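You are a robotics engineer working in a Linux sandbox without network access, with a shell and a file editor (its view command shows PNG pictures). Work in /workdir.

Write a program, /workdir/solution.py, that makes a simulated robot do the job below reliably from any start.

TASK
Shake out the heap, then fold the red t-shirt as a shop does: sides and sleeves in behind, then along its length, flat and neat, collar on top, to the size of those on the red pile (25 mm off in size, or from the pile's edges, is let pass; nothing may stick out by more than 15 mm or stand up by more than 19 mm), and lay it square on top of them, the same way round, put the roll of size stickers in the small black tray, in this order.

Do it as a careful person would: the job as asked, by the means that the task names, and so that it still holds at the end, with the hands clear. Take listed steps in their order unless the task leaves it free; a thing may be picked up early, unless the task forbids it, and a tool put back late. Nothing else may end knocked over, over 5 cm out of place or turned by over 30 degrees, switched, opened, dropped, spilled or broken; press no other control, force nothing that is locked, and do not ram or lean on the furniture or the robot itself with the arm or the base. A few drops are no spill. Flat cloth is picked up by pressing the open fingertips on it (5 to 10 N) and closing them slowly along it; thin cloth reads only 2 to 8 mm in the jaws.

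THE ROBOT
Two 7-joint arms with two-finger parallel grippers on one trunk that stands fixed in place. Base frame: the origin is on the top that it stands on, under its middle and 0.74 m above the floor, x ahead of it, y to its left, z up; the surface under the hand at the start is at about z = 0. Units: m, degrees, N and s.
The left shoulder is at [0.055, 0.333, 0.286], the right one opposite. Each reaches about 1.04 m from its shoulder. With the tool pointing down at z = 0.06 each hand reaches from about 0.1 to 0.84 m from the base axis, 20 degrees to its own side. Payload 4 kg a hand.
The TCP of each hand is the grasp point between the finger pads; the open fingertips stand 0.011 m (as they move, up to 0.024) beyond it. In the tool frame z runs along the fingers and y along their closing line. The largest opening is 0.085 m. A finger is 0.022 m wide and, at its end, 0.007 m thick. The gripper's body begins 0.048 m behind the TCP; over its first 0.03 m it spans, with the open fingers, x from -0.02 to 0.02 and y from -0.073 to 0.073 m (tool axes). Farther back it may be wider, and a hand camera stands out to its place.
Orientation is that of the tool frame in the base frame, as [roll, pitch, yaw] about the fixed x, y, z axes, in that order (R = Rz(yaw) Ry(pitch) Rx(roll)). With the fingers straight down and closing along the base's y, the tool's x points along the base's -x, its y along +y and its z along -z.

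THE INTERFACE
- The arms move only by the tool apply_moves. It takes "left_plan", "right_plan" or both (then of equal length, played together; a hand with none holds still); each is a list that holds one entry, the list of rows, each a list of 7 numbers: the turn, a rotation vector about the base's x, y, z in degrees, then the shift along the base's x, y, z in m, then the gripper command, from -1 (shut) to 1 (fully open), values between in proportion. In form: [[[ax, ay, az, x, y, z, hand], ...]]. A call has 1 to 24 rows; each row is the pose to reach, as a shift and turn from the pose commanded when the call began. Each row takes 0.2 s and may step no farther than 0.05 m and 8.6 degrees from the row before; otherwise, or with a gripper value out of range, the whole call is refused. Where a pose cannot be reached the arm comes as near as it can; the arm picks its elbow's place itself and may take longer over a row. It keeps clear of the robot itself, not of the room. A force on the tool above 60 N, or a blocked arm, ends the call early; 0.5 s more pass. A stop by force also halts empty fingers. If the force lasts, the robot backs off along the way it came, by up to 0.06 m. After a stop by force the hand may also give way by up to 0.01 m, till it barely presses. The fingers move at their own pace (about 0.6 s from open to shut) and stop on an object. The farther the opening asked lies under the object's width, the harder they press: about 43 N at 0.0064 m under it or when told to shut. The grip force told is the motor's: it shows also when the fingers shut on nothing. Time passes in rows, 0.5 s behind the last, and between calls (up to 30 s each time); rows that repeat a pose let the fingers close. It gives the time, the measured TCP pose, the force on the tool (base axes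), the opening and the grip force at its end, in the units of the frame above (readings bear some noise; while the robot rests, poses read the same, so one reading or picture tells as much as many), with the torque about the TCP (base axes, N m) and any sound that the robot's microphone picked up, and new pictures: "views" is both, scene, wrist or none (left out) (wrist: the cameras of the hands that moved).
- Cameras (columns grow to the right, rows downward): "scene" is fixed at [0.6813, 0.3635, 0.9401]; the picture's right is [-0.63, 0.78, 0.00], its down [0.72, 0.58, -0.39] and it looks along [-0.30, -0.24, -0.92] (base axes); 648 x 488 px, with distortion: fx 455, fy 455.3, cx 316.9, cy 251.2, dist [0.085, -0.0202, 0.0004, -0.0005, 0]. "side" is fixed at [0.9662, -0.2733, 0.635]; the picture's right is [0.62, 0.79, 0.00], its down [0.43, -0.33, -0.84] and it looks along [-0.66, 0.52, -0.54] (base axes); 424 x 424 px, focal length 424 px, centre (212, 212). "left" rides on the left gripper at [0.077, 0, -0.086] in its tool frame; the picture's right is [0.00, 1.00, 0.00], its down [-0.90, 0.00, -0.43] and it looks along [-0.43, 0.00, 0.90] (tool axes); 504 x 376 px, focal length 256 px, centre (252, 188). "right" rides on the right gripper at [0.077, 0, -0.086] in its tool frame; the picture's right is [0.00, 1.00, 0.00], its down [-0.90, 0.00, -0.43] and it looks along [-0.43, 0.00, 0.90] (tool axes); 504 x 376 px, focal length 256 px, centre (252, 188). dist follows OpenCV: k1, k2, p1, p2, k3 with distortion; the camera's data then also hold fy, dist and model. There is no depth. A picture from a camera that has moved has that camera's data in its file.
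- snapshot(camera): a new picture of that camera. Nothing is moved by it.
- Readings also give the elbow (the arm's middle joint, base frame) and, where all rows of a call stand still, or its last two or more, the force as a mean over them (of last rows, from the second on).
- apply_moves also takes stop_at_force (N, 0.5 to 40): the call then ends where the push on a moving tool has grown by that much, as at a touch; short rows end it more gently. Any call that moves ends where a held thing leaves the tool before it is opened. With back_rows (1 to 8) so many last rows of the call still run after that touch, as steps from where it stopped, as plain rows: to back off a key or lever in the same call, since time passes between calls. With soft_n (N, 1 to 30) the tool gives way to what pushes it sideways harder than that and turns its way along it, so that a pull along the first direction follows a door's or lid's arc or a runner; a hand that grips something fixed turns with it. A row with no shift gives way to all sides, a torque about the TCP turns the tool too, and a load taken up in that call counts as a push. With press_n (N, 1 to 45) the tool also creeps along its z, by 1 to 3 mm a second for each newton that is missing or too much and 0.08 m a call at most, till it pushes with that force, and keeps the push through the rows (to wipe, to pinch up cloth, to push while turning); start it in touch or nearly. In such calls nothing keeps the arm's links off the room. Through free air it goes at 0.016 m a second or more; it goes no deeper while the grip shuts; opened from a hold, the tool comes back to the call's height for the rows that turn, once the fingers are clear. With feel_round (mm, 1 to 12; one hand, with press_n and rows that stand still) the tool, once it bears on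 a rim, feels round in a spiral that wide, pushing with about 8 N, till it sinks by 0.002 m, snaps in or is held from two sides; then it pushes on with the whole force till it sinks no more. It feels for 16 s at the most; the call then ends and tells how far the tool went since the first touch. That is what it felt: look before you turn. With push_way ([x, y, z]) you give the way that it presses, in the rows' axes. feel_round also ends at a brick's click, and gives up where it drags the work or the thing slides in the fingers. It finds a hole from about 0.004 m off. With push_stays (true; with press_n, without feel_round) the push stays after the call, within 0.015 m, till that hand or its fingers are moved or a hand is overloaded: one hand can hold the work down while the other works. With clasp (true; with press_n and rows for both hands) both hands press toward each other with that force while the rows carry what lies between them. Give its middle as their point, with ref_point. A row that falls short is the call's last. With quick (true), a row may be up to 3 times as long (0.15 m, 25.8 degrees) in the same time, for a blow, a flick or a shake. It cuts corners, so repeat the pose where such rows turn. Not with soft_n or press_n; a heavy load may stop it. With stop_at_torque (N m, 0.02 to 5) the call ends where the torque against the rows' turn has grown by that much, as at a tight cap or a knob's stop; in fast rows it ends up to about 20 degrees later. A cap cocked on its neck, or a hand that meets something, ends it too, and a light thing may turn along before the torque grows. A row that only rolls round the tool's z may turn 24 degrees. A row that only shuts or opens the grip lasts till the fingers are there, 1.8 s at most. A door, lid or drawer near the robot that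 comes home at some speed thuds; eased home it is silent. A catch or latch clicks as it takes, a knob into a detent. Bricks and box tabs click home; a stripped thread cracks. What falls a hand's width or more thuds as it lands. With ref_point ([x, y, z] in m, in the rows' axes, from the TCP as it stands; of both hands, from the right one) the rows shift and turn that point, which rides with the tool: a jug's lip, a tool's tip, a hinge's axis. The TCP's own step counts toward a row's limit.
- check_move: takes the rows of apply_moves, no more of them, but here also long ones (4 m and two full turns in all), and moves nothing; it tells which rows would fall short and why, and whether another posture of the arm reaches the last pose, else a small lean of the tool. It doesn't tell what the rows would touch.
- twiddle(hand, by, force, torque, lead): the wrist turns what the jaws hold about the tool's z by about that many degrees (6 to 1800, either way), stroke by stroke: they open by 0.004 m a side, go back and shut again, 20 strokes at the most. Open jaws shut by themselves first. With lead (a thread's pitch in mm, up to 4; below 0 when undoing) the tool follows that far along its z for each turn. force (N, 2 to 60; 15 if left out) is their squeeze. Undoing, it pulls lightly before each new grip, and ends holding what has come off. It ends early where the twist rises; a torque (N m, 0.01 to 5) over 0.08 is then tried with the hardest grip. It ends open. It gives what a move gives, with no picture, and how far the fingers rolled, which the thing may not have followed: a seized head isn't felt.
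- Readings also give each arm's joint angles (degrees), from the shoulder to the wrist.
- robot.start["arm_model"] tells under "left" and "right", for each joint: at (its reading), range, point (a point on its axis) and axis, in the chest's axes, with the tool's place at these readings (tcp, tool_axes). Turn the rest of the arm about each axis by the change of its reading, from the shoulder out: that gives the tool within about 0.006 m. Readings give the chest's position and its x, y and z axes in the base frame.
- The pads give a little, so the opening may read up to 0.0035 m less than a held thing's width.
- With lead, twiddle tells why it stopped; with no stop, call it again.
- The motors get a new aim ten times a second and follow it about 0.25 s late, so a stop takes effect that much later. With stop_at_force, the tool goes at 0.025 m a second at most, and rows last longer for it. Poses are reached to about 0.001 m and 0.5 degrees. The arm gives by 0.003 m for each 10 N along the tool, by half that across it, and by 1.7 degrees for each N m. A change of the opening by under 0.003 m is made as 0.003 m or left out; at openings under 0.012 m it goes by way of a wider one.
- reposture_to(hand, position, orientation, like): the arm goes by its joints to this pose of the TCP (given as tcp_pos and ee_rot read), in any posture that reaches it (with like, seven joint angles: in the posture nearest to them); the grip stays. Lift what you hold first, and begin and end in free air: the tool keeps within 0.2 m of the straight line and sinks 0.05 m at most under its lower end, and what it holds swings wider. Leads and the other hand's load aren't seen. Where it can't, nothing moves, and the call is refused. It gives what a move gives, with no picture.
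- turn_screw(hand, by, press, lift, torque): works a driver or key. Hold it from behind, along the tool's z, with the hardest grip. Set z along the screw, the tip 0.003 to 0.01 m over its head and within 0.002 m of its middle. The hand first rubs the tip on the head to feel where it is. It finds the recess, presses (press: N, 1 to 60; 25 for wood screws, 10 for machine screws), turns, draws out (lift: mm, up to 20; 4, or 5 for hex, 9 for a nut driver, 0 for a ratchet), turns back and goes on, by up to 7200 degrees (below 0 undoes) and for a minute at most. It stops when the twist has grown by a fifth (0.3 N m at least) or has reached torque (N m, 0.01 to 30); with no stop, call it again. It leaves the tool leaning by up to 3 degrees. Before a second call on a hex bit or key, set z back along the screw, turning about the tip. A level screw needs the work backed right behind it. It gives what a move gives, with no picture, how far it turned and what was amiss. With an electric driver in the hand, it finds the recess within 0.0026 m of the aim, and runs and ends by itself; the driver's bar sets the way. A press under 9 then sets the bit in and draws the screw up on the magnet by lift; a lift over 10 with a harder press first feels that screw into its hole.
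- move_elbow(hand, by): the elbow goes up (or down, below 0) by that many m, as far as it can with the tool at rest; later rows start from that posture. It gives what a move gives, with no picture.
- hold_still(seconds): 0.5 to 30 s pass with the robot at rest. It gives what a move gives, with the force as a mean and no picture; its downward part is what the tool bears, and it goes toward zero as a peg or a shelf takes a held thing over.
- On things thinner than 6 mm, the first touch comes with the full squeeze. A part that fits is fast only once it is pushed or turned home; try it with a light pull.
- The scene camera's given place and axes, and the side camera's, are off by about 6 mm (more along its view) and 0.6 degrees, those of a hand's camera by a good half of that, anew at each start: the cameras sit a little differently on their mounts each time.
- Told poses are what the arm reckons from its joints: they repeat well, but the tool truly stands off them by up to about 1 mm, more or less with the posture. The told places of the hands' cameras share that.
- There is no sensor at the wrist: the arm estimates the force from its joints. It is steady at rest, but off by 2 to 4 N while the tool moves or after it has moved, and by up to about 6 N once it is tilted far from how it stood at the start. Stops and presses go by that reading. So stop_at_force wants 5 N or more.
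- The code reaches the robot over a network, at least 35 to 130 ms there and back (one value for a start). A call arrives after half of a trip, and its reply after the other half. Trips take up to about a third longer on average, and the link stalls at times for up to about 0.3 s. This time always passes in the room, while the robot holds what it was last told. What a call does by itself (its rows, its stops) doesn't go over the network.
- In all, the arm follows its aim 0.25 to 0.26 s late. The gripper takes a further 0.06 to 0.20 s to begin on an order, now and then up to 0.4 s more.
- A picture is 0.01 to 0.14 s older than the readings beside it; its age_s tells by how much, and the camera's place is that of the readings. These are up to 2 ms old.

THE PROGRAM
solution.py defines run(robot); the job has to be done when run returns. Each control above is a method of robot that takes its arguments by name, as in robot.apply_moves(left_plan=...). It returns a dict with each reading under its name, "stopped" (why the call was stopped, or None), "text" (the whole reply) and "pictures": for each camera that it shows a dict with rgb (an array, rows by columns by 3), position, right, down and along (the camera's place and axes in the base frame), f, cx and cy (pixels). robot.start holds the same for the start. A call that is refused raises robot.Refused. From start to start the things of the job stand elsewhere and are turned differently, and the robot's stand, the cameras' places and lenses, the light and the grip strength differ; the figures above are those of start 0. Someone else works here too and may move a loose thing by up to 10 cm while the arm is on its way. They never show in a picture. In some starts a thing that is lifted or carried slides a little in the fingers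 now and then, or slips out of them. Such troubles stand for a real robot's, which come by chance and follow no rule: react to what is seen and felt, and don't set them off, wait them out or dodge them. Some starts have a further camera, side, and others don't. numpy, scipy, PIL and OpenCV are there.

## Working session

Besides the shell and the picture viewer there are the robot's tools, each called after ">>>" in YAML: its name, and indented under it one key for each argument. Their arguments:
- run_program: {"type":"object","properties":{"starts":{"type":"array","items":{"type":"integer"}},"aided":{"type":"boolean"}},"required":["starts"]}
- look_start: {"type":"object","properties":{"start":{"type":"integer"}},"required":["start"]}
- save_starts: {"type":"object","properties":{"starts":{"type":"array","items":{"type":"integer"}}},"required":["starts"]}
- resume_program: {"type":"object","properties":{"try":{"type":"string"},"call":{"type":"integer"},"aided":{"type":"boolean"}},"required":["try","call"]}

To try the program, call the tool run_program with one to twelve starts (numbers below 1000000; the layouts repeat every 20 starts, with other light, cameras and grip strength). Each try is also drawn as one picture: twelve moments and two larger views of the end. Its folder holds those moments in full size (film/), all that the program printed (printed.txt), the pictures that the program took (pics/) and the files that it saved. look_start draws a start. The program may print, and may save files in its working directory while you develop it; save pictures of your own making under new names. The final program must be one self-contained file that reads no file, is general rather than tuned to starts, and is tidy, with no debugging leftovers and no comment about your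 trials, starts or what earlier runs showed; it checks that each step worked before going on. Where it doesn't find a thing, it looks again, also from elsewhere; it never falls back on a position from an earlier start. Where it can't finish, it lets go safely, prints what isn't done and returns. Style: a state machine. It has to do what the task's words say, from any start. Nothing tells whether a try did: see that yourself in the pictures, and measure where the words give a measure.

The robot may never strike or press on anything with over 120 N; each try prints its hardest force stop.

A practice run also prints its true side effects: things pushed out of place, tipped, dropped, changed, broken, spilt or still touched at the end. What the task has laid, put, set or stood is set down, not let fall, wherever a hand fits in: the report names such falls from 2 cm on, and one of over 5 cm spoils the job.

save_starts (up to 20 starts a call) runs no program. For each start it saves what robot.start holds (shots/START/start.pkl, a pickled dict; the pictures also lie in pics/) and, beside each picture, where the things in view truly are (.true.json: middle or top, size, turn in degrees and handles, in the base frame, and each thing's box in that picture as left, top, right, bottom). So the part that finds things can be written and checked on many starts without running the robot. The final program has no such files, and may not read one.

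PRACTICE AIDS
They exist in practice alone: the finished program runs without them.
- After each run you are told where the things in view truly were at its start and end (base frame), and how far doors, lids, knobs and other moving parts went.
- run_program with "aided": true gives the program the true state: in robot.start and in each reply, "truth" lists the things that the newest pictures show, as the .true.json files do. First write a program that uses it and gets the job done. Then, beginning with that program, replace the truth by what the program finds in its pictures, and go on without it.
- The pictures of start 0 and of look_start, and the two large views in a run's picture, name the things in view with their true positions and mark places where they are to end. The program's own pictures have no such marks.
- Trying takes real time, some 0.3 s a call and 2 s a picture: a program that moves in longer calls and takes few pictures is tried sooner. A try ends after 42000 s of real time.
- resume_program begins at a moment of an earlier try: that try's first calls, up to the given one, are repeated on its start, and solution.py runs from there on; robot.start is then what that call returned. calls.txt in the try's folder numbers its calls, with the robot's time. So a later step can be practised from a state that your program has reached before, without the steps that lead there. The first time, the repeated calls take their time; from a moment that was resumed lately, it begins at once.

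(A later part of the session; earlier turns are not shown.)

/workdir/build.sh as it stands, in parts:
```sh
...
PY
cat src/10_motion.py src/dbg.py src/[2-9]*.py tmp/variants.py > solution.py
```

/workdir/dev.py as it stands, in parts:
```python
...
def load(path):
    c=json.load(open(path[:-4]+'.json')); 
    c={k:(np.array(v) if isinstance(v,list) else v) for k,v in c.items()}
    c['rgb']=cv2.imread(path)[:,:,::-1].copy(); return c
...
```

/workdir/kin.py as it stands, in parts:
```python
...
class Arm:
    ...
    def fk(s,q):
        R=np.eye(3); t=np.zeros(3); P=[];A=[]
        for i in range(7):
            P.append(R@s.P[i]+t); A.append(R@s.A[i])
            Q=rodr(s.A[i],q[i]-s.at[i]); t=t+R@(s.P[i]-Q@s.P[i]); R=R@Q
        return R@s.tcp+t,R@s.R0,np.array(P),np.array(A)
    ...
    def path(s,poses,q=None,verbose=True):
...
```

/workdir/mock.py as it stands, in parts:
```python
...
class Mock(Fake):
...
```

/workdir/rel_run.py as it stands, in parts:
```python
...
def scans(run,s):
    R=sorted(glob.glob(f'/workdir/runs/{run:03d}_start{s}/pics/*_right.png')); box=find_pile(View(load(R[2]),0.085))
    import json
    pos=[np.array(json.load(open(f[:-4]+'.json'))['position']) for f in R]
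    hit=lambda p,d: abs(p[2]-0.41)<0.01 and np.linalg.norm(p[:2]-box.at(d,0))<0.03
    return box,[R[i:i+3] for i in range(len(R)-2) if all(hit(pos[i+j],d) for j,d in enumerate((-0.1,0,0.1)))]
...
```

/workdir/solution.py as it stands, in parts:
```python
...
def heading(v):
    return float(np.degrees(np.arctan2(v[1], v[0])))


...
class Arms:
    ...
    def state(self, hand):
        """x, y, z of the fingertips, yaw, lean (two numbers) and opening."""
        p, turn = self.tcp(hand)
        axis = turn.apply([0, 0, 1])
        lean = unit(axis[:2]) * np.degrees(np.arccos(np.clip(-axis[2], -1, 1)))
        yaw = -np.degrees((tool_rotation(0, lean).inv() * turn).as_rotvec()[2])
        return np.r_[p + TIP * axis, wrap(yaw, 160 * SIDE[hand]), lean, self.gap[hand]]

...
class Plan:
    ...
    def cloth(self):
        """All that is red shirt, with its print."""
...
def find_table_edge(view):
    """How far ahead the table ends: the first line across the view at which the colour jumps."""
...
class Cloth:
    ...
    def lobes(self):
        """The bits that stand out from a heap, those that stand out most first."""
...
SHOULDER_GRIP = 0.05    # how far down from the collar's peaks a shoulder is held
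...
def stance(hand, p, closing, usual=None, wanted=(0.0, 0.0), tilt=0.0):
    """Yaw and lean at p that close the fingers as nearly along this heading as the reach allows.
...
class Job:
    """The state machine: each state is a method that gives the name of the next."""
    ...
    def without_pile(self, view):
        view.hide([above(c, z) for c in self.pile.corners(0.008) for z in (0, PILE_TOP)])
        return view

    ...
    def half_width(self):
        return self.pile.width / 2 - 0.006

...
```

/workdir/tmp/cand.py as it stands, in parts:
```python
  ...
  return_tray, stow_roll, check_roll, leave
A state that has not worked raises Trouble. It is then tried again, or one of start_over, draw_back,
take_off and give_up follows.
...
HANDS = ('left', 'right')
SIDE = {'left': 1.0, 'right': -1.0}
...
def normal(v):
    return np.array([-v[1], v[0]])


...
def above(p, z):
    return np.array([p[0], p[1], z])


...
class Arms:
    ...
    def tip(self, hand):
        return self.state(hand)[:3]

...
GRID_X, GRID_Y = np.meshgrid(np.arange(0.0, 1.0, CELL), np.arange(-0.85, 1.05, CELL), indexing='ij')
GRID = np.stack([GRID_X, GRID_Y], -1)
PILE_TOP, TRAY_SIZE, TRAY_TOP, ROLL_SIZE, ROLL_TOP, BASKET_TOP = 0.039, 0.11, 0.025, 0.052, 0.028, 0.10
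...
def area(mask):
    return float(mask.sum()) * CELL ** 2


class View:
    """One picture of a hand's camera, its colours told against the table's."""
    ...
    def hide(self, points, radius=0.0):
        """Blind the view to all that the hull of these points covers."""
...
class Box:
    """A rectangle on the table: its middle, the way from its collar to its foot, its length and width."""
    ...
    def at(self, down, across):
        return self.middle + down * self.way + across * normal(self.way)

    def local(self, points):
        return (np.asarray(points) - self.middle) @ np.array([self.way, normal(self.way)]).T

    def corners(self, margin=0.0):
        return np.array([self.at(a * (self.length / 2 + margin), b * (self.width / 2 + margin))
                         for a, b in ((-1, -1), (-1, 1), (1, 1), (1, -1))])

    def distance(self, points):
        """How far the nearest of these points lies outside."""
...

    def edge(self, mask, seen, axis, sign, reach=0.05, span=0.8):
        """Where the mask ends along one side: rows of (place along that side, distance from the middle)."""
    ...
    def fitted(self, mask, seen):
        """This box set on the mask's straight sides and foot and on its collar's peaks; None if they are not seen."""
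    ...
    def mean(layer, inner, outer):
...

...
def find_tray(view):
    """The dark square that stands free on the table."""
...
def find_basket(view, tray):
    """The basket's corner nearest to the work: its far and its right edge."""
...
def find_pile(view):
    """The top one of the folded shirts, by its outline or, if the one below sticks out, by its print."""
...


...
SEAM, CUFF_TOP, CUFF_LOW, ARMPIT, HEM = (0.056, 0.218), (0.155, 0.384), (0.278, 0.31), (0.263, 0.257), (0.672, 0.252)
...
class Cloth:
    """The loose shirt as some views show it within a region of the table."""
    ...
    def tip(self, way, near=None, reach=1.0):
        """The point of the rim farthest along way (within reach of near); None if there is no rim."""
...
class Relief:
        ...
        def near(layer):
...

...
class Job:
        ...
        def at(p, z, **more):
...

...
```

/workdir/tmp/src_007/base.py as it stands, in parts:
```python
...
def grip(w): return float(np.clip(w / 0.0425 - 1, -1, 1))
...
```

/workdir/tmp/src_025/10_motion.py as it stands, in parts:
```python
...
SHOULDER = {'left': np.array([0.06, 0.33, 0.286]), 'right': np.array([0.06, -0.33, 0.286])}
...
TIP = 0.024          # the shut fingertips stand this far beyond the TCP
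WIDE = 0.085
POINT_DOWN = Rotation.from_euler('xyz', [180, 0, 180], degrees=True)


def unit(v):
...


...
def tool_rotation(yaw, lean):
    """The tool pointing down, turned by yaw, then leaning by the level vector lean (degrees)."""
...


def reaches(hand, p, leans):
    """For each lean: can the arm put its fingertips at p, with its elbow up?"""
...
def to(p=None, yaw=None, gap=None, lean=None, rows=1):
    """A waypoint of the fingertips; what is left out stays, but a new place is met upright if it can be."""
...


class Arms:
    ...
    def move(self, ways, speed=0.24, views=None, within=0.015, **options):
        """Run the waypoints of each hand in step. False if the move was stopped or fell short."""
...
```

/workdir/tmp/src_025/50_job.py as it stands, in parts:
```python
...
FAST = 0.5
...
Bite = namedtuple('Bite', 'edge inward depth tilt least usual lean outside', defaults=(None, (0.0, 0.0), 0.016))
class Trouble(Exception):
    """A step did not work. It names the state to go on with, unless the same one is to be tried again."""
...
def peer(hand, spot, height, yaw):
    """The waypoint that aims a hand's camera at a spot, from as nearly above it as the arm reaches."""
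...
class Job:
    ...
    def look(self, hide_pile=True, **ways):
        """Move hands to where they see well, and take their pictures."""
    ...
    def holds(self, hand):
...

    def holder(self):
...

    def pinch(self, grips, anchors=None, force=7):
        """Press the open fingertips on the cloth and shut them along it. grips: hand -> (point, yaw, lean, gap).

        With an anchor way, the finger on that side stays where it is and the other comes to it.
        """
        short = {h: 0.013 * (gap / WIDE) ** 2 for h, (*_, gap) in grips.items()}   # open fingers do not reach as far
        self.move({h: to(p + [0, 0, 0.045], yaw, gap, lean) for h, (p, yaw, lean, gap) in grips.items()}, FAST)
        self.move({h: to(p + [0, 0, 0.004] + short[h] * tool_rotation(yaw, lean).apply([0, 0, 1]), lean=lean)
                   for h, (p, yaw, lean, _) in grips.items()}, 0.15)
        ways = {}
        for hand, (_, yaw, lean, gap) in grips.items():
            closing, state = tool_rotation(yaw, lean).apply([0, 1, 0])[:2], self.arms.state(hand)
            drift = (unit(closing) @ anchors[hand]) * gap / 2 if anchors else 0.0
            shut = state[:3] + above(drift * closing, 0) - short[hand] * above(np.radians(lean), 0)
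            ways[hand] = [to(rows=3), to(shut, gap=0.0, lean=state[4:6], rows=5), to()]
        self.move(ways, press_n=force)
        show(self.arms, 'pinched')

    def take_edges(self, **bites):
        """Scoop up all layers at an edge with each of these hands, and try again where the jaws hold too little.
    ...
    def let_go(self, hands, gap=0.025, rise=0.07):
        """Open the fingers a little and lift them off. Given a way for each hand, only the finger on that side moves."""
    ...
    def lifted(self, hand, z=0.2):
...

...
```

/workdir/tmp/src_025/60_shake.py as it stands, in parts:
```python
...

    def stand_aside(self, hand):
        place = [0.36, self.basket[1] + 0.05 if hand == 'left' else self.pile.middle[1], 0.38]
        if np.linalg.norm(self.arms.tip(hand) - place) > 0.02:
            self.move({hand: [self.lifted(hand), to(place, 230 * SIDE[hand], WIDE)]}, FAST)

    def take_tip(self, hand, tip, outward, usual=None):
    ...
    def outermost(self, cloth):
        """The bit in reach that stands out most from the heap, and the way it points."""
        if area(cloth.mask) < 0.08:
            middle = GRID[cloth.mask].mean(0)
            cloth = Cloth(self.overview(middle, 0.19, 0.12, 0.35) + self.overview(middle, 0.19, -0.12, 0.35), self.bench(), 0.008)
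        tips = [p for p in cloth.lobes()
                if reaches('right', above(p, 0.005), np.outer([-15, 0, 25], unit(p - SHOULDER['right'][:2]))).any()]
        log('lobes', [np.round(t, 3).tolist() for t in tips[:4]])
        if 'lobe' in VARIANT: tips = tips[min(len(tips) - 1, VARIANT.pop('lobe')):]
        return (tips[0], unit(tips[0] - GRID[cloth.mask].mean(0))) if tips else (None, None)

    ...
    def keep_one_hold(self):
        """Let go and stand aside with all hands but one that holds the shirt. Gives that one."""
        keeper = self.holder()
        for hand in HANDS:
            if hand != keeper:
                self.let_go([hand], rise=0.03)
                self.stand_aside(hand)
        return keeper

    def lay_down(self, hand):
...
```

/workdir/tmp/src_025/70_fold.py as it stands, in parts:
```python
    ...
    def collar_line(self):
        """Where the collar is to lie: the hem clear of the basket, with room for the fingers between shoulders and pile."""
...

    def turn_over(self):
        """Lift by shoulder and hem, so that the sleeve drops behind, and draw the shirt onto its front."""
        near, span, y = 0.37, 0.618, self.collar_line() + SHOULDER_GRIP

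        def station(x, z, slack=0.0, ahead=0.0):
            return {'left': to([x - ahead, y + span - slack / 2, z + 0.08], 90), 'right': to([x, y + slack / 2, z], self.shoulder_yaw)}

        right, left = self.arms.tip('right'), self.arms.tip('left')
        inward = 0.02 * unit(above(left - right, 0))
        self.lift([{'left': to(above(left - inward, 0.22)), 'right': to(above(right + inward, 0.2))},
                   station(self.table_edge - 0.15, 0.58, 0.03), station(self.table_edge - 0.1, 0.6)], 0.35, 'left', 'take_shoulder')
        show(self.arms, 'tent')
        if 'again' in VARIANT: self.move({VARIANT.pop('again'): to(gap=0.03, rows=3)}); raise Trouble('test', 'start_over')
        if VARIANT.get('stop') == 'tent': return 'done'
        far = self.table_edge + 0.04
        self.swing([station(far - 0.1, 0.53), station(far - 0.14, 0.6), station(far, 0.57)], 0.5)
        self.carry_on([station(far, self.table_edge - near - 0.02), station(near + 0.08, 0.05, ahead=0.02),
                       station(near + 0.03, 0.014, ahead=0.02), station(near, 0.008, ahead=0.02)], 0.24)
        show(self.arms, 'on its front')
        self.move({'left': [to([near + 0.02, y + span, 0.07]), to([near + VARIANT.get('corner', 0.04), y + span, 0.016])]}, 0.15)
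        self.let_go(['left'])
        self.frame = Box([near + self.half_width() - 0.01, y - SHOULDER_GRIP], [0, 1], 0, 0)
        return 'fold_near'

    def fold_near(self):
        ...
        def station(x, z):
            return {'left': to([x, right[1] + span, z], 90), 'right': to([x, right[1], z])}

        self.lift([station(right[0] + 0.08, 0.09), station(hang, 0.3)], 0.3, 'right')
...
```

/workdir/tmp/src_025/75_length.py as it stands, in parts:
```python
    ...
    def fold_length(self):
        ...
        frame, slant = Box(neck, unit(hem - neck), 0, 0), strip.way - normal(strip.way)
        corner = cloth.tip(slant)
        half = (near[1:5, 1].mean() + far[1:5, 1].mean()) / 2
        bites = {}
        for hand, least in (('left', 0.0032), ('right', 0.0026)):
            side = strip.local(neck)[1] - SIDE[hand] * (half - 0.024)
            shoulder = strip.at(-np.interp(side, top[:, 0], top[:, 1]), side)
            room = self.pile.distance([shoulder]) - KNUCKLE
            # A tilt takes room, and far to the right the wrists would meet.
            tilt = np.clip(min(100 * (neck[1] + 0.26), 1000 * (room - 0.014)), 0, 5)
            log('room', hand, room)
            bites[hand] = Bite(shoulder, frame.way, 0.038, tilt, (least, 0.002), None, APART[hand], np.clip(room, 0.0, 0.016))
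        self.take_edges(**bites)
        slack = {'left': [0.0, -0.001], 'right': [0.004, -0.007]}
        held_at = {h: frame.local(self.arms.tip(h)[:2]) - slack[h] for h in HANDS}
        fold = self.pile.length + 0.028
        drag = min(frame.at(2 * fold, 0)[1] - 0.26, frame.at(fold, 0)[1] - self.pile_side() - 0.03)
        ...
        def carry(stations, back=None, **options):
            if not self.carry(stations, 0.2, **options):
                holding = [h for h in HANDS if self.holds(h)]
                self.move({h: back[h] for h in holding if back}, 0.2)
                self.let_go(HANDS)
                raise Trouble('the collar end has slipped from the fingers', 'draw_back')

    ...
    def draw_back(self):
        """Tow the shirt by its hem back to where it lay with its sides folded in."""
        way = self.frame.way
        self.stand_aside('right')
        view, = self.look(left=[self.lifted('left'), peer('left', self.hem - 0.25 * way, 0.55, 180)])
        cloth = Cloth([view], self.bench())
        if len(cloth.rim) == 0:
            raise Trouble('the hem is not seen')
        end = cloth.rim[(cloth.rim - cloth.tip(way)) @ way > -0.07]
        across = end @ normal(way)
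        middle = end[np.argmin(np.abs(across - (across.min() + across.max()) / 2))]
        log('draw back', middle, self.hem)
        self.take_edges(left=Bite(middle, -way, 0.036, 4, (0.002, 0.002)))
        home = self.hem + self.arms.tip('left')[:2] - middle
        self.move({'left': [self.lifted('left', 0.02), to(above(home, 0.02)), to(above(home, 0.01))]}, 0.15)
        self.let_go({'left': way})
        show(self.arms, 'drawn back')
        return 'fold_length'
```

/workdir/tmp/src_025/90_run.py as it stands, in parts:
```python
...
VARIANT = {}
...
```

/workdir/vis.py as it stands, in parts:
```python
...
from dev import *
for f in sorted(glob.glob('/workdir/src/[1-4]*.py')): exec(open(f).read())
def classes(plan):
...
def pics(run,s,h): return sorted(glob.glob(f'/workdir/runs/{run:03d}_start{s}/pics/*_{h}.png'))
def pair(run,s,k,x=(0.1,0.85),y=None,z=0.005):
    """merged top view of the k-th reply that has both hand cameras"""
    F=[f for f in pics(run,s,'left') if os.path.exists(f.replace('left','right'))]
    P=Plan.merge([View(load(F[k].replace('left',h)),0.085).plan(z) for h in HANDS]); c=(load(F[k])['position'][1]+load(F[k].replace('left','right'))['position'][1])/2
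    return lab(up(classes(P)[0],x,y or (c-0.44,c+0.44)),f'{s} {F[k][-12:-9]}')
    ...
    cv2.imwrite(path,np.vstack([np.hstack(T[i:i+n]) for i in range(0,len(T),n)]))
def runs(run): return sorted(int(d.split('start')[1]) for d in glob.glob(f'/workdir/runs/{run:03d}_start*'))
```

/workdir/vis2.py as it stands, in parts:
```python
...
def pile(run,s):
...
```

```bash
cd /workdir; cat > tmp/room.py <<'E'
import sys; sys.path.insert(0,'/workdir')
from vis import *
import json
KNUCKLE=0.03
out=[]
for run in (17,23,25):
  for s in runs(run):
    L=pics(run,s,'left'); R=pics(run,s,'right')
    try:
        v=View(load(L[2]),0.085); tray=find_tray(v); basket=find_basket(v,tray); pile=find_pile(View(load(R[2]),0.085))
    except Exception as e: print(run,s,'skip'); continue
    bench=(GRID_X>0.125)&(GRID_Y<basket[1]+0.01)
    def view(f):
        v=View(load(f),0.085); v.hide([above(c,z) for c in pile.corners(0.008) for z in (0,PILE_TOP)]); return v
    last=None
    for f in L:
        p=np.array(json.load(open(f[:-4]+'.json'))['position']); g=f.replace('left','right')
        if int(f[-12:-9])<80 or not 0.52<p[2]<0.56: continue
        if os.path.exists(g) and p[2]<0.54:
            c=Cloth([view(f),view(g)],bench)
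            if not 0.15<area(c.mask)<0.2: continue
            P=GRID[c.mask]; strip=Box(P.mean(0),np.array([0,1.]),HEM[0],pile.width-0.012).fitted(c.mask,c.seen)
            if strip is None: continue
            top=strip.edge(c.mask,c.seen,0,-1,0.06); near,far=(strip.edge(c.mask,c.seen,1,k,span=0.9) for k in (1,-1))
            neck=strip.at(-strip.length/2,(near[1:5,1].mean()-far[1:5,1].mean())/2); half=(near[1:5,1].mean()+far[1:5,1].mean())/2
            hem=strip.at(strip.length/2,(near[-4:,1].max()-far[-4:,1].max())/2); rooms=[]
            for h in HANDS:
                side=strip.local(neck)[1]-SIDE[h]*(half-0.024); rooms.append(pile.distance([strip.at(-np.interp(side,top[:,0],top[:,1]),side)])-KNUCKLE)
            print(run,s,f[-12:-9],'room',np.round(rooms,3),'hem to basket %.3f'%(basket[1]-hem[1])); last=(hem,strip.way); out.append((min(rooms),basket[1]-hem[1]))
        elif last and not os.path.exists(g) and p[2]>0.54 and abs(p[1]-(last[0][1]-0.25))<0.05:
            c=Cloth([view(f)],bench); way=last[1]; end=c.rim[(c.rim-c.tip(way))@way>-0.07]; a=end@normal(way); m=end[np.argmin(np.abs(a-(a.min()+a.max())/2))]
            print('     draw_back',f[-12:-9],'moved %.3f'%((last[0]-m)@way))
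out=np.array(out); print(np.sort(out[:,0])[:8].round(3),np.sort(out[:,1])[:8].round(3))
E
python tmp/room.py
```

```text
17 80 skip
17 81 skip
17 82 skip
17 84 skip
17 85 skip
17 87 skip
17 88 skip
17 92 skip
17 93 skip
17 95 skip
17 97 skip
17 99 skip
23 100 112 room [0.041 0.07 ] hem to basket 0.024
23 103 101 room [0.029 0.088] hem to basket 0.026
23 104 107 room [0.009 0.029] hem to basket 0.016
23 105 097 room [0.034 0.093] hem to basket 0.044
23 105 305 room [0.019 0.084] hem to basket 0.073
     draw_back 314 moved 0.007
23 105 321 room [0.017 0.071] hem to basket 0.078
23 106 242 room [0.061 0.066] hem to basket 0.025
23 109 114 room [0.032 0.105] hem to basket 0.040
23 110 099 room [0.056 0.056] hem to basket 0.019
23 111 149 room [0.058 0.038] hem to basket 0.041
23 112 108 room [0.04  0.041] hem to basket 0.071
     draw_back 124 moved -0.006
23 112 132 room [0.039 0.045] hem to basket 0.075
23 116 101 room [0.033 0.068] hem to basket 0.033
23 118 107 room [0.019 0.056] hem to basket 0.077
25 120 100 room [0.036 0.064] hem to basket 0.032
25 121 099 room [0.034 0.104] hem to basket 0.044
25 122 104 room [0.008 0.123] hem to basket 0.007
25 122 305 room [-0.004  0.114] hem to basket 0.019
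25 127 099 room [0.018 0.078] hem to basket 0.007
     draw_back 109 moved 0.010
25 127 128 room [0.024 0.073] hem to basket 0.019
25 128 101 room [0.029 0.059] hem to basket 0.028
25 131 110 room [0.029 0.053] hem to basket 0.033
25 133 102 room [0.03  0.094] hem to basket 0.015
25 133 268 room [0.028 0.103] hem to basket 0.027
25 134 165 room [0.012 0.013] hem to basket 0.008
25 135 099 room [0.017 0.047] hem to basket 0.022
25 136 101 room [0.024 0.083] hem to basket 0.031
25 137 097 room [0.024 0.102] hem to basket 0.018
25 139 098 room [0.013 0.109] hem to basket 0.016
[-0.004  0.008  0.009  0.012  0.013  0.017  0.017  0.018] [0.007 0.007 0.008 0.015 0.016 0.016 0.018 0.019]
```

```bash
cd /workdir; diff -r src tmp/src_025 && python - <<'E'
def sub(f,a,b):
    t=open(f).read(); assert t.count(a)==1,(f,a,t.count(a)); open(f,'w').write(t.replace(a,b))
sub('src/50_job.py','''    def pinch(self, grips''','''    def meets_basket(self, p, yaw, lean):
        """Whether the gripper's body would come down on the basket, with the fingertips at p."""
        body = p + tool_rotation(yaw, lean).apply(BODY)
        return ((body[:, 1] > self.basket[1] - 0.003) & (body[:, 0] < self.basket[0] + 0.003)).any()

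    def pinch(self, grips''')
sub('src/50_job.py','''        short = {h: 0.013''','''        if any(self.meets_basket(*grip[:3]) for grip in grips.values()):
            raise Trouble('the basket is in the way of the hand', 'start_over')
        short = {h: 0.013''')
sub('src/10_motion.py','''WIDE = 0.085
''','''WIDE = 0.085
BODY = [[x, y, -TIP - 0.048] for x in (-0.02, 0.02) for y in (-0.073, 0.073)]   # its lowest corners, from the fingertips
''')
sub('src/10_motion.py',"# its lowest corners, from the fingertips","# the gripper body's corners, from the fingertips")
sub('src/60_shake.py','''    def stand_aside(self, hand):
        place = [0.36, self.basket[1] + 0.05 if hand == 'left' else self.pile.middle[1], 0.38]
        if np.linalg.norm(self.arms.tip(hand) - place) > 0.02:
            self.move({hand: [self.lifted(hand), to(place, 230 * SIDE[hand], WIDE)]}, FAST)
''','''    def aside(self, hand):
        """The waypoint at which a hand is out of the other's way."""
        return to([0.36, self.basket[1] + 0.05 if hand == 'left' else self.pile.middle[1], 0.38], 230 * SIDE[hand], WIDE)

    def stand_aside(self, *hands):
        self.move({h: [self.lifted(h), self.aside(h)] for h in hands if np.linalg.norm(self.arms.tip(h) - self.aside(h)['p']) > 0.02}, FAST)
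''')
sub('src/60_shake.py','''        tips = [p for p in cloth.lobes()
                if reaches('right', above(p, 0.005), np.outer([-15, 0, 25], unit(p - SHOULDER['right'][:2]))).any()]
''','''        tips = [p for p in cloth.lobes() if p[1] < self.basket[1] - 0.09 and self.pile.distance([p]) > KNUCKLE
                and reaches('right', above(p, 0.005), np.outer([-15, 0, 25], unit(p - SHOULDER['right'][:2]))).any()]
''')
sub('src/60_shake.py','''        for hand in HANDS:
            if hand != keeper:
                self.let_go([hand], rise=0.03)
                self.stand_aside(hand)
        return keeper
''','''        others = [hand for hand in HANDS if hand != keeper]
        self.let_go(others, rise=0.03)
        self.stand_aside(*others)
        return keeper
''')
sub('src/75_length.py','''            # A tilt takes room''','''            if room < -0.012:
                raise Trouble('the collar lies too near the pile', 'start_over')
            # A tilt takes room''')
sub('src/75_length.py','''                holding = [h for h in HANDS if self.holds(h)]
                self.move({h: back[h] for h in holding if back}, 0.2)
''','''                if back and self.holder():
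                    self.move(back, 0.2)
''')
sub('src/75_length.py','''        """Tow the shirt by its hem back to where it lay with its sides folded in."""
        way = self.frame.way
        self.stand_aside('right')
        view, = self.look(left=[self.lifted('left'), peer('left', self.hem - 0.25 * way, 0.55, 180)])
''','''        """Tow the shirt by its hem back to where it lay with its sides folded in, unless it still lies there."""
        way = self.frame.way
        view, _ = self.look(left=[self.lifted('left'), peer('left', self.hem - 0.25 * way, 0.55, 180)],
                            right=[self.lifted('right'), self.aside('right')])
''')
sub('src/75_length.py','''        self.take_edges(left=Bite(middle, -way, 0.036, 4, (0.002, 0.002)))
        home = self.hem + self.arms.tip('left')[:2] - middle
        self.move({'left': [self.lifted('left', 0.02), to(above(home, 0.02)), to(above(home, 0.01))]}, 0.15)
        self.let_go({'left': way})
''','''        if (self.hem - middle) @ way < 0.025:
            return 'fold_length'
        self.take_edges(left=Bite(middle, -way, 0.036, 4, (0.002, 0.002)))
        held = self.arms.tip('left')[:2]
        home = np.minimum(held + self.hem - middle, [np.inf, self.basket[1] - 0.06])
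        self.move({'left': [to(above(p, z), lean=28 * way)   # the lean keeps the gripper's body off the basket
                            for p, z in ((held, 0.02), (home, 0.02), (home, 0.014))]}, 0.15)
        self.let_go({'left': way}, 0.02)
''')
E
python final.py; python lint.py solution.py; sed -n 1,200p fake.py | head -90
```

```text
1577 lines
unused def run
1027 140 self.move({h: [self.lifted(h), self.aside(h)] for h in hands if np.linalg.norm(self.arms.t
"""Kinematics-only stand-in for the robot: checks row limits and reach offline."""
import numpy as np, pickle, json, glob
from kin import *
class Refused(Exception): pass
class Fake:
    Refused=Refused
    def __init__(s,n,truth=None):
        s.S=pickle.load(open(f'/workdir/shots/{n}/start.pkl','rb')); s.arm={h:Arm(h,s.S) for h in('left','right')}
        s.q={h:a.at.copy() for h,a in s.arm.items()}; s.w={h:0.085 for h in s.q}; s.t=0
        s.truth=list({t['name']:t for f in glob.glob(f'/workdir/shots/{n}/pics/*.true.json') for t in json.load(open(f))['things']}.values()); s.hook=truth
        s.start=dict(s.S,truth=s.truth); s.ncall=0; s.mind=9
    def rep(s):
        d=dict(s.S,truth=s.truth,clock=s.t,text='',stopped=None); s.ncall+=1
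        for h,a in s.arm.items():
            x,R,P,_=a.fk(s.q[h]); d[h+'_tcp_pos']=np.round(x,4).tolist(); d[h+'_ee_rot']=Rot.from_matrix(R).as_euler('xyz',degrees=True).tolist()
            d[h+'_joint angles']=np.round(np.degrees(s.q[h]),1).tolist(); d[h+'_grip_width']=s.w[h]
        if s.hook: s.hook(s,d)
        return d
    def gap(s):
        C=[];D=[]
        for h,a in s.arm.items():
            x,R,P,_=a.fk(s.q[h]); K=[P[0]*[1,1,0],P[1],P[3],P[5],x-R[:,2]*0.1]; w=0.03+0.3*s.w[h]
            C.append(np.vstack([np.linspace(K[i],K[i+1],12) for i in range(4)]+[x+np.array([[.08,.03,-.1],[.08,-.03,-.1],[0,w,-.06],[0,-w,-.06],[0,0,0]])@R.T]))
            D.append(np.r_[[.047]*48,.022,.022,.02,.02,.02])
        G=np.linalg.norm(C[0][:,None]-C[1][None],axis=2)-D[0][:,None]-D[1]
        return (round(G.min(),3),*map(int,np.unravel_index(G.argmin(),G.shape)))
    def apply_moves(s,left_plan=None,right_plan=None,quick=False,**kw):
        P={h:p[0] for h,p in(('left',left_plan),('right',right_plan)) if p}; k=3 if quick else 1
        O={h:s.arm[h].fk(s.q[h])[:2] for h in P}; n=len(next(iter(P.values()))); assert n<=24
        worst={h:(0,0) for h in P}; g=(9,)
        for i in range(n):
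            for h,p in P.items():
                r=np.array(p[i]); r0=np.array(p[i-1]) if i else np.zeros(7)
                assert np.linalg.norm(r[3:6]-r0[3:6])<=0.05*k+1e-9 and abs(r[6])<=1+1e-9,(h,i,r,r0)
                assert np.degrees((Rot.from_rotvec(np.radians(r[:3]))*Rot.from_rotvec(np.radians(r0[:3])).inv()).magnitude())<=8.6*k
                s.q[h],e,a=s.arm[h].ik(O[h][0]+r[3:6],Rot.from_rotvec(np.radians(r[:3])).as_matrix()@O[h][1],s.q[h],it=12,up=0.0)
                worst[h]=max(worst[h],(e,a)); s.w[h]=max(0.006,(r[6]+1)*0.0425)
            g=min(g,s.gap())
        for h in P:
            if worst[h][0]>0.002 or worst[h][1]>1: print('call',s.ncall+1,h,'short',np.round(worst[h],3),np.round(np.degrees(s.q[h])),np.round(s.arm[h].fk(s.q[h])[0],2))
        s.worst=min(getattr(s,'worst',(9,)),g)
        s.t+=0.2*n+0.6; return s.rep()
    def reposture_to(s,hand,position,orientation,like=None):
        s.q[hand],e,a=s.arm[hand].ik(np.array(position),Rot.from_euler('xyz',orientation,degrees=True).as_matrix(),np.radians(like),up=0); s.t+=3
        if e>0.002: print('reposture short',e)
        return s.rep()
    def snapshot(s,camera): return s.rep()
    def hold_still(s,seconds): s.t+=seconds; return s.rep()
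```

```bash
cd /workdir; python - <<'E'
def sub(f,a,b):
    t=open(f).read(); assert t.count(a)==1,(f,a,t.count(a)); open(f,'w').write(t.replace(a,b))
sub('src/60_shake.py','''    def stand_aside(self, *hands):
        self.move({h: [self.lifted(h), self.aside(h)] for h in hands if np.linalg.norm(self.arms.tip(h) - self.aside(h)['p']) > 0.02}, FAST)
''','''    def stand_aside(self, hand):
        if np.linalg.norm(self.arms.tip(hand) - self.aside(hand)['p']) > 0.02:
            self.move({hand: [self.lifted(hand), self.aside(hand)]}, FAST)
''')
sub('src/60_shake.py','''        others = [hand for hand in HANDS if hand != keeper]
        self.let_go(others, rise=0.03)
        self.stand_aside(*others)
        return keeper
''','''        for hand in HANDS:
            if hand != keeper:
                self.let_go([hand], rise=0.03)
                self.stand_aside(hand)
        return keeper
''')
E
python final.py; python lint.py solution.py
cat > mock3.py <<'E'
"""Slips in fold_length: start:which carry fails:how far the shirt has moved. Prints clearances by state."""
import sys; sys.path.insert(0,'/workdir')
from mock import *
import fake
for a in sys.argv[1:]:
    n,k,moved=a.split(':'); m=Mock(int(n)); count=[0]; st=['']; clear={}; arms={}
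    keep=(P.Job.carry,P.Job.__getattribute__)
    def carry(s,*x,**kw):
        if st[0]=='fold_length':
            count[0]+=1
            if count[0]==int(k):
                if int(k)>1 or float(moved)>0: keep[0](s,*x,**kw)
                m.home=m.fr; m.fr=Box(m.fr.at(-float(moved),0),m.fr.way,0,0); m.w['left']=0.0005
                return False
        return keep[0](s,*x,**kw)
    def get(s,key):
        if sys._getframe(1).f_code.co_name=='run' and key not in('after','undone'):
            if st[0]=='draw_back' and key=='fold_length' and float(moved)>0.025: m.fr=m.home
            st[0]=key
        return object.__getattribute__(s,key)
    def gap(o=m.gap):
        g=o(); arms[st[0]]=min(arms.get(st[0],9),g[0])
        for h,arm in m.arm.items():
            x,R,_,_=arm.fk(m.q[h]); w=0.063+0.01*m.w[h]/0.085
            B=np.array([[i,j*ww,z] for i in(-.02,0,.02) for j in np.linspace(-1,1,7) for z,ww in((.02,m.w[h]/2+.007),(-.02,(w+m.w[h]/2)/2),(-.048,w),(-.063,w),(-.078,w))]+[[.077+i,j,-.086] for i in(-.015,.015) for j in(-.02,.02)])@R.T+x
            d=np.maximum(np.c_[np.abs(B[:,:2]-m.o-[.395,.62])-[.11,.12],B[:,2]-.1],-1).max(1)
            clear[st[0]]=min(clear.get(st[0],9),round(d.min(),3))
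        return g
    m.gap=gap; P.Job.carry,P.Job.__getattribute__=carry,get
    P.run(m); print(a,round(m.t),'basket',{k:float(v) for k,v in clear.items() if v<0.04},'arms',{k:float(v) for k,v in arms.items() if v<0.04 or k=='draw_back'},flush=True)
    P.Job.carry,P.Job.__getattribute__=keep
E
cd tmp; nproc; for a in 0:1:0 3:1:0.2 5:2:0.22 14:3:0.2 9:1:0.035 12:1:0.08 11:2:0.2 6:9:0; do (timeout 560 python ../mock3.py $a > m3_$a.log 2>&1 &) ; done; sleep 150; tail -n 8 m3_*.log
```

```text
1579 lines
unused def run
2
==> m3_0:1:0.log <==
Setback in fold_length: the collar end has slipped from the fingers.
Done.
0:1:0 340 basket {'turn_over': 0.022, 'fold_near': 0.016, 'fold_far': 0.037, 'stow_roll': 0.03} arms {'draw_back': 0.07}

==> m3_11:2:0.2.log <==
Setback in fold_length: the collar end has slipped from the fingers.
call 105 right short [0.    1.558] [ 108.  -21.   32.  120.   23.   68. -173.] [ 0.23 -0.12  0.32]
Done.
11:2:0.2 360 basket {'turn_over': 0.024, 'fold_near': 0.014, 'draw_back': 0.037, 'stow_roll': 0.034} arms {'fold_length': 0.03, 'draw_back': 0.06}

==> m3_12:1:0.08.log <==
Setback in fold_length: the collar end has slipped from the fingers.
call 109 right short [0.    1.587] [ 107.  -20.   32.  120.   23.   68. -173.] [ 0.23 -0.12  0.32]
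Done.
12:1:0.08 370 basket {'stow_roll': 0.037} arms {'fold_length': 0.018, 'draw_back': 0.059}

==> m3_14:3:0.2.log <==
Setback in fold_length: the collar end has slipped from the fingers.
Done.
14:3:0.2 385 basket {'spread': 0.034, 'take_shoulder': 0.034, 'turn_over': -0.003, 'fold_near': -0.012, 'fold_far': 0.012, 'draw_back': 0.025, 'stow_roll': 0.036} arms {'fold_length': 0.033, 'draw_back': 0.058}

==> m3_3:1:0.2.log <==
Setback in fold_length: the collar end has slipped from the fingers.
Done.
3:1:0.2 355 basket {'turn_over': 0.015, 'fold_near': 0.011, 'fold_far': 0.032, 'draw_back': 0.028, 'stow_roll': 0.036} arms {'draw_back': 0.056}

==> m3_5:2:0.22.log <==
Setback in fold_length: the collar end has slipped from the fingers.
Done.
5:2:0.22 353 basket {} arms {'fold_length': 0.011, 'draw_back': 0.057}

==> m3_6:9:0.log <==
Done.
6:9:0 322 basket {'turn_over': 0.017, 'fold_near': 0.011, 'fold_far': 0.032, 'stow_roll': 0.024} arms {}

==> m3_9:1:0.035.log <==
Setback in fold_length: the collar end has slipped from the fingers.
Done.
9:1:0.035 352 basket {'turn_over': 0.024, 'fold_near': 0.023, 'draw_back': 0.009, 'stow_roll': 0.023} arms {'fold_length': 0.017, 'draw_back': 0.056}
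```

```bash
cd /workdir; python - <<'E'
def sub(f,a,b):
    t=open(f).read(); assert t.count(a)==1,(f,a,t.count(a)); open(f,'w').write(t.replace(a,b))
sub('src/70_fold.py','''    def turn_over(self):''','''    def off_basket(self, y):
        """The lean that keeps the left gripper's body off the basket when it holds the hem at y."""
        return 0.0, np.interp(self.basket[1] - y, [0.01, 0.03], [18, 0])

    def turn_over(self):''')
sub('src/70_fold.py','''self.collar_line() + SHOULDER_GRIP
''','''self.collar_line() + SHOULDER_GRIP
        lean = self.off_basket(y + span)
''')
sub('src/70_fold.py','''            return {'left': to([x - ahead, y + span - slack / 2, z + 0.08], 90), 'right': to([x, y + slack / 2, z], self.shoulder_yaw)}
''','''            return {'left': to([x - ahead, y + span - slack / 2, z + 0.08], 90, lean=lean),
                    'right': to([x, y + slack / 2, z], self.shoulder_yaw)}
''')
sub('src/70_fold.py','''[to([near + 0.02, y + span, 0.07]), to([near + VARIANT.get('corner', 0.04), y + span, 0.016])]}, 0.15)''',
'''[to([near + 0.02, y + span, 0.07], lean=lean), to([near + 0.04, y + span, 0.016], lean=lean)]}, 0.15)''')
sub('src/70_fold.py','''            return {'left': to([x, right[1] + span, z], 90), 'right': to([x, right[1], z])}
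''','''            return {'left': to([x, right[1] + span, z], 90, lean=self.off_basket(right[1] + span)), 'right': to([x, right[1], z])}
''')
E
python final.py; python lint.py solution.py
cat > tmp/guard.py <<'E'
import sys,glob,json,os,warnings; sys.path.insert(0,'/workdir'); warnings.simplefilter('ignore')
import numpy as np
from dev import load
from solution import *
for run in (23,25):
  for d in sorted(glob.glob(f'/workdir/runs/{run:03d}_start*')):
    L=sorted(glob.glob(d+'/pics/*_left.png')); R=sorted(glob.glob(d+'/pics/*_right.png')); j=Job.__new__(Job)
    try:
        v=View(load(L[2]),0.085); j.basket=find_basket(v,find_tray(v)); j.table_edge=find_table_edge(v); j.pile=find_pile(View(load(R[2]),0.085))
    except Exception: continue
    frame=Box([0.37+j.half_width()-0.01,j.collar_line()],[0,1],0,0); outward=normal(frame.way); txt=''
    for f in L:
        p=np.array(json.load(open(f[:-4]+'.json'))['position'])
        if int(f[-12:-9])<60 or abs(p[2]-0.52)>0.006 or np.linalg.norm(p[:2]-frame.at(0.6,-0.02))>0.03 or os.path.exists(f.replace('left','right')): continue
        cloth=Cloth([j.without_pile(View(load(f),0.085))],j.bench())
        end=Box(frame.at(HEM[0]-0.1,0.0),frame.way,0.2,2*j.half_width())
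        side,hem=end.edge(cloth.mask,cloth.seen,1,1,0.08),end.edge(cloth.mask,cloth.seen,0,1,0.06)
        if len(side)<8: continue
        down=np.median(hem[-8:,1]) if len(hem)>=8 else end.length/2
        q=above(end.at(down-0.028,np.median(side[-6:,1]))-0.012*outward,0.006)
        yaw,lean=stance('left',q,heading(-outward),90,(0.,0.),9)
        txt+=' | tip %.3f body %.3f %s'%(j.basket[1]-q[1],j.basket[1]-(q+tool_rotation(yaw,lean).apply(BODY))[:,1].max(),j.meets_basket(q,yaw,lean))
    print(d[-3:],'planned %.3f lean %.0f'%(j.basket[1]-j.collar_line()-0.668,j.off_basket(j.collar_line()+0.668)[1]),txt)
E
python tmp/guard.py; cd tmp; rm m3_*.log; for a in 14:3:0.2 4:9:0 2:1:0 9:1:0.02; do (timeout 560 python ../mock3.py $a > m3_$a.log 2>&1 &) ; done; sleep 75; tail -n 8 m3_*.log
```

```text
1585 lines
unused def run
100 planned 0.052 lean 0  | tip 0.059 body 0.039 False
103 planned 0.040 lean 0  | tip 0.071 body 0.051 False
104 planned 0.031 lean 0  | tip 0.053 body 0.033 False
105 planned 0.068 lean 0  | tip 0.088 body 0.068 False | tip 0.122 body 0.102 False
106 planned 0.045 lean 0  | tip 0.059 body 0.039 False | tip 0.124 body 0.104 False | tip 0.059 body 0.039 False
109 planned 0.048 lean 0  | tip 0.081 body 0.061 False
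110 planned 0.042 lean 0  | tip 0.061 body 0.041 False
111 planned 0.047 lean 0  | tip 0.066 body 0.046 False | tip 0.075 body 0.055 False
112 planned 0.092 lean 0  | tip 0.105 body 0.085 False
114 planned 0.032 lean 0 
116 planned 0.041 lean 0  | tip 0.084 body 0.064 False
118 planned 0.083 lean 0  | tip 0.132 body 0.112 False
120 planned 0.046 lean 0  | tip 0.072 body 0.052 False
121 planned 0.063 lean 0  | tip 0.079 body 0.059 False
122 planned 0.033 lean 0  | tip 0.046 body 0.026 False | tip 0.052 body 0.032 False
127 planned 0.033 lean 0  | tip 0.059 body 0.039 False
128 planned 0.033 lean 0  | tip 0.054 body 0.034 False
131 planned 0.042 lean 0  | tip 0.062 body 0.042 False
133 planned 0.032 lean 0  | tip 0.058 body 0.038 False | tip 0.086 body 0.066 False
134 planned 0.025 lean 5  | tip 0.044 body 0.024 False
135 planned 0.033 lean 0  | tip 0.071 body 0.051 False
136 planned 0.041 lean 0  | tip 0.064 body 0.044 False
137 planned 0.032 lean 0  | tip 0.057 body 0.037 False
139 planned 0.033 lean 0  | tip 0.055 body 0.035 False
==> m3_14:3:0.2.log <==
Setback in fold_length: the collar end has slipped from the fingers.
call 113 right short [0.   1.39] [ 108.  -21.   32.  120.   23.   68. -173.] [ 0.23 -0.12  0.32]
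Done.
14:3:0.2 385 basket {'spread': 0.034, 'take_shoulder': 0.034, 'turn_over': -0.002, 'fold_near': -0.004, 'fold_far': 0.012, 'draw_back': 0.025, 'stow_roll': 0.036} arms {'fold_length': 0.032, 'draw_back': 0.059}

==> m3_2:1:0.log <==
Setback in fold_length: the collar end has slipped from the fingers.
Done.
2:1:0 332 basket {'turn_over': 0.03, 'fold_near': 0.028} arms {'draw_back': 0.07, 'stack': 0.036}

==> m3_4:9:0.log <==
call 97 right short [0.    1.767] [ 107.  -21.   32.  120.   23.   68. -173.] [ 0.23 -0.12  0.32]
call 98 right short [0.002 0.376] [129. -53.  97.  40.  50. 115.   7.] [ 0.56 -0.56  0.37]
Done.
4:9:0 341 basket {'turn_over': 0.011, 'fold_near': 0.004, 'fold_far': 0.027, 'stow_roll': 0.032} arms {}

==> m3_9:1:0.02.log <==
Setback in fold_length: the collar end has slipped from the fingers.
Done.
9:1:0.02 340 basket {'turn_over': 0.024, 'fold_near': 0.023, 'stow_roll': 0.023} arms {'draw_back': 0.056}
```

```bash
cd /workdir; sed -i 's/\[0.01, 0.03\], \[18, 0\]/[0.015, 0.032], [20, 0]/' src/70_fold.py; python final.py; python lint.py solution.py; (cd tmp; timeout 300 python ../mock3.py 14:3:0.2 & timeout 300 python ../mock2.py 5:spill; wait); cp solution.py tmp/cand.py; cp solution.py tmp/solution_026.py; rm -rf tmp/src_026; cp -r src tmp/src_026; diff tmp/solution_025.py solution.py
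```

```text
1585 lines
unused def run
Setback in fold_length: the collar end has slipped from the fingers.
Done.
14:3:0.2 385 basket {'spread': 0.034, 'take_shoulder': 0.034, 'turn_over': -0.001, 'fold_near': -0.004, 'fold_far': 0.012, 'draw_back': 0.025, 'stow_roll': 0.036} arms {'fold_length': 0.033, 'draw_back': 0.058}
Setback in inspect: the shirt does not lie square on the pile.
Done.
5:spill 562 gather shake spread take_s turn_o fold_n fold_f fold_l stack flatte inspec take_o start_ shake spread take_s turn_o fold_n fold_f fold_l stack flatte inspec return stow_r check_ leave (np.float64(0.027), 17, 35)
28a29
> BODY = [[x, y, -TIP - 0.048] for x in (-0.02, 0.02) for y in (-0.073, 0.073)]   # the gripper body's corners, from the fingertips
791a793,797
>     def meets_basket(self, p, yaw, lean):
>         """Whether the gripper's body would come down on the basket, with the fingertips at p."""
>         body = p + tool_rotation(yaw, lean).apply(BODY)
>         return ((body[:, 1] > self.basket[1] - 0.003) & (body[:, 0] < self.basket[0] + 0.003)).any()
> 
796a803,804
>         if any(self.meets_basket(*grip[:3]) for grip in grips.values()):
>             raise Trouble('the basket is in the way of the hand', 'start_over')
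1013a1022,1025
>     def aside(self, hand):
>         """The waypoint at which a hand is out of the other's way."""
>         return to([0.36, self.basket[1] + 0.05 if hand == 'left' else self.pile.middle[1], 0.38], 230 * SIDE[hand], WIDE)
> 
1015,1017c1027,1028
<         place = [0.36, self.basket[1] + 0.05 if hand == 'left' else self.pile.middle[1], 0.38]
<         if np.linalg.norm(self.arms.tip(hand) - place) > 0.02:
<             self.move({hand: [self.lifted(hand), to(place, 230 * SIDE[hand], WIDE)]}, FAST)
---
>         if np.linalg.norm(self.arms.tip(hand) - self.aside(hand)['p']) > 0.02:
>             self.move({hand: [self.lifted(hand), self.aside(hand)]}, FAST)
1055,1056c1066,1067
<         tips = [p for p in cloth.lobes()
<                 if reaches('right', above(p, 0.005), np.outer([-15, 0, 25], unit(p - SHOULDER['right'][:2]))).any()]
---
>         tips = [p for p in cloth.lobes() if p[1] < self.basket[1] - 0.09 and self.pile.distance([p]) > KNUCKLE
>                 and reaches('right', above(p, 0.005), np.outer([-15, 0, 25], unit(p - SHOULDER['right'][:2]))).any()]
1184a1196,1199
>     def off_basket(self, y):
>         """The lean that keeps the left gripper's body off the basket when it holds the hem at y."""
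>         return 0.0, np.interp(self.basket[1] - y, [0.015, 0.032], [20, 0])
> 
1187a1203
>         lean = self.off_basket(y + span)
1190c1206,1207
<             return {'left': to([x - ahead, y + span - slack / 2, z + 0.08], 90), 'right': to([x, y + slack / 2, z], self.shoulder_yaw)}
---
>             return {'left': to([x - ahead, y + span - slack / 2, z + 0.08], 90, lean=lean),
>                     'right': to([x, y + slack / 2, z], self.shoulder_yaw)}
1200c1217
<         self.move({'left': [to([near + 0.02, y + span, 0.07]), to([near + 0.04, y + span, 0.016])]}, 0.15)
---
>         self.move({'left': [to([near + 0.02, y + span, 0.07], lean=lean), to([near + 0.04, y + span, 0.016], lean=lean)]}, 0.15)
1221c1238
<             return {'left': to([x, right[1] + span, z], 90), 'right': to([x, right[1], z])}
---
>             return {'left': to([x, right[1] + span, z], 90, lean=self.off_basket(right[1] + span)), 'right': to([x, right[1], z])}
1329a1347,1348
>             if room < -0.012:
>                 raise Trouble('the collar lies too near the pile', 'start_over')
1346,1347c1365,1366
<                 holding = [h for h in HANDS if self.holds(h)]
<                 self.move({h: back[h] for h in holding if back}, 0.2)
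---
>                 if back and self.holder():
>                     self.move(back, 0.2)
1368c1387
<         """Tow the shirt by its hem back to where it lay with its sides folded in."""
---
>         """Tow the shirt by its hem back to where it lay with its sides folded in, unless it still lies there."""
1370,1371c1389,1390
<         self.stand_aside('right')
<         view, = self.look(left=[self.lifted('left'), peer('left', self.hem - 0.25 * way, 0.55, 180)])
---
>         view, _ = self.look(left=[self.lifted('left'), peer('left', self.hem - 0.25 * way, 0.55, 180)],
>                             right=[self.lifted('right'), self.aside('right')])
1377a1397,1398
>         if (self.hem - middle) @ way < 0.025:
>             return 'fold_length'
1379,1381c1400,1404
<         home = self.hem + self.arms.tip('left')[:2] - middle
<         self.move({'left': [self.lifted('left', 0.02), to(above(home, 0.02)), to(above(home, 0.01))]}, 0.15)
<         self.let_go({'left': way})
---
>         held = self.arms.tip('left')[:2]
>         home = np.minimum(held + self.hem - middle, [np.inf, self.basket[1] - 0.06])
>         self.move({'left': [to(above(p, z), lean=28 * way)   # the lean keeps the gripper's body off the basket
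>                             for p, z in ((held, 0.02), (home, 0.02), (home, 0.014))]}, 0.15)
>         self.let_go({'left': way}, 0.02)
```

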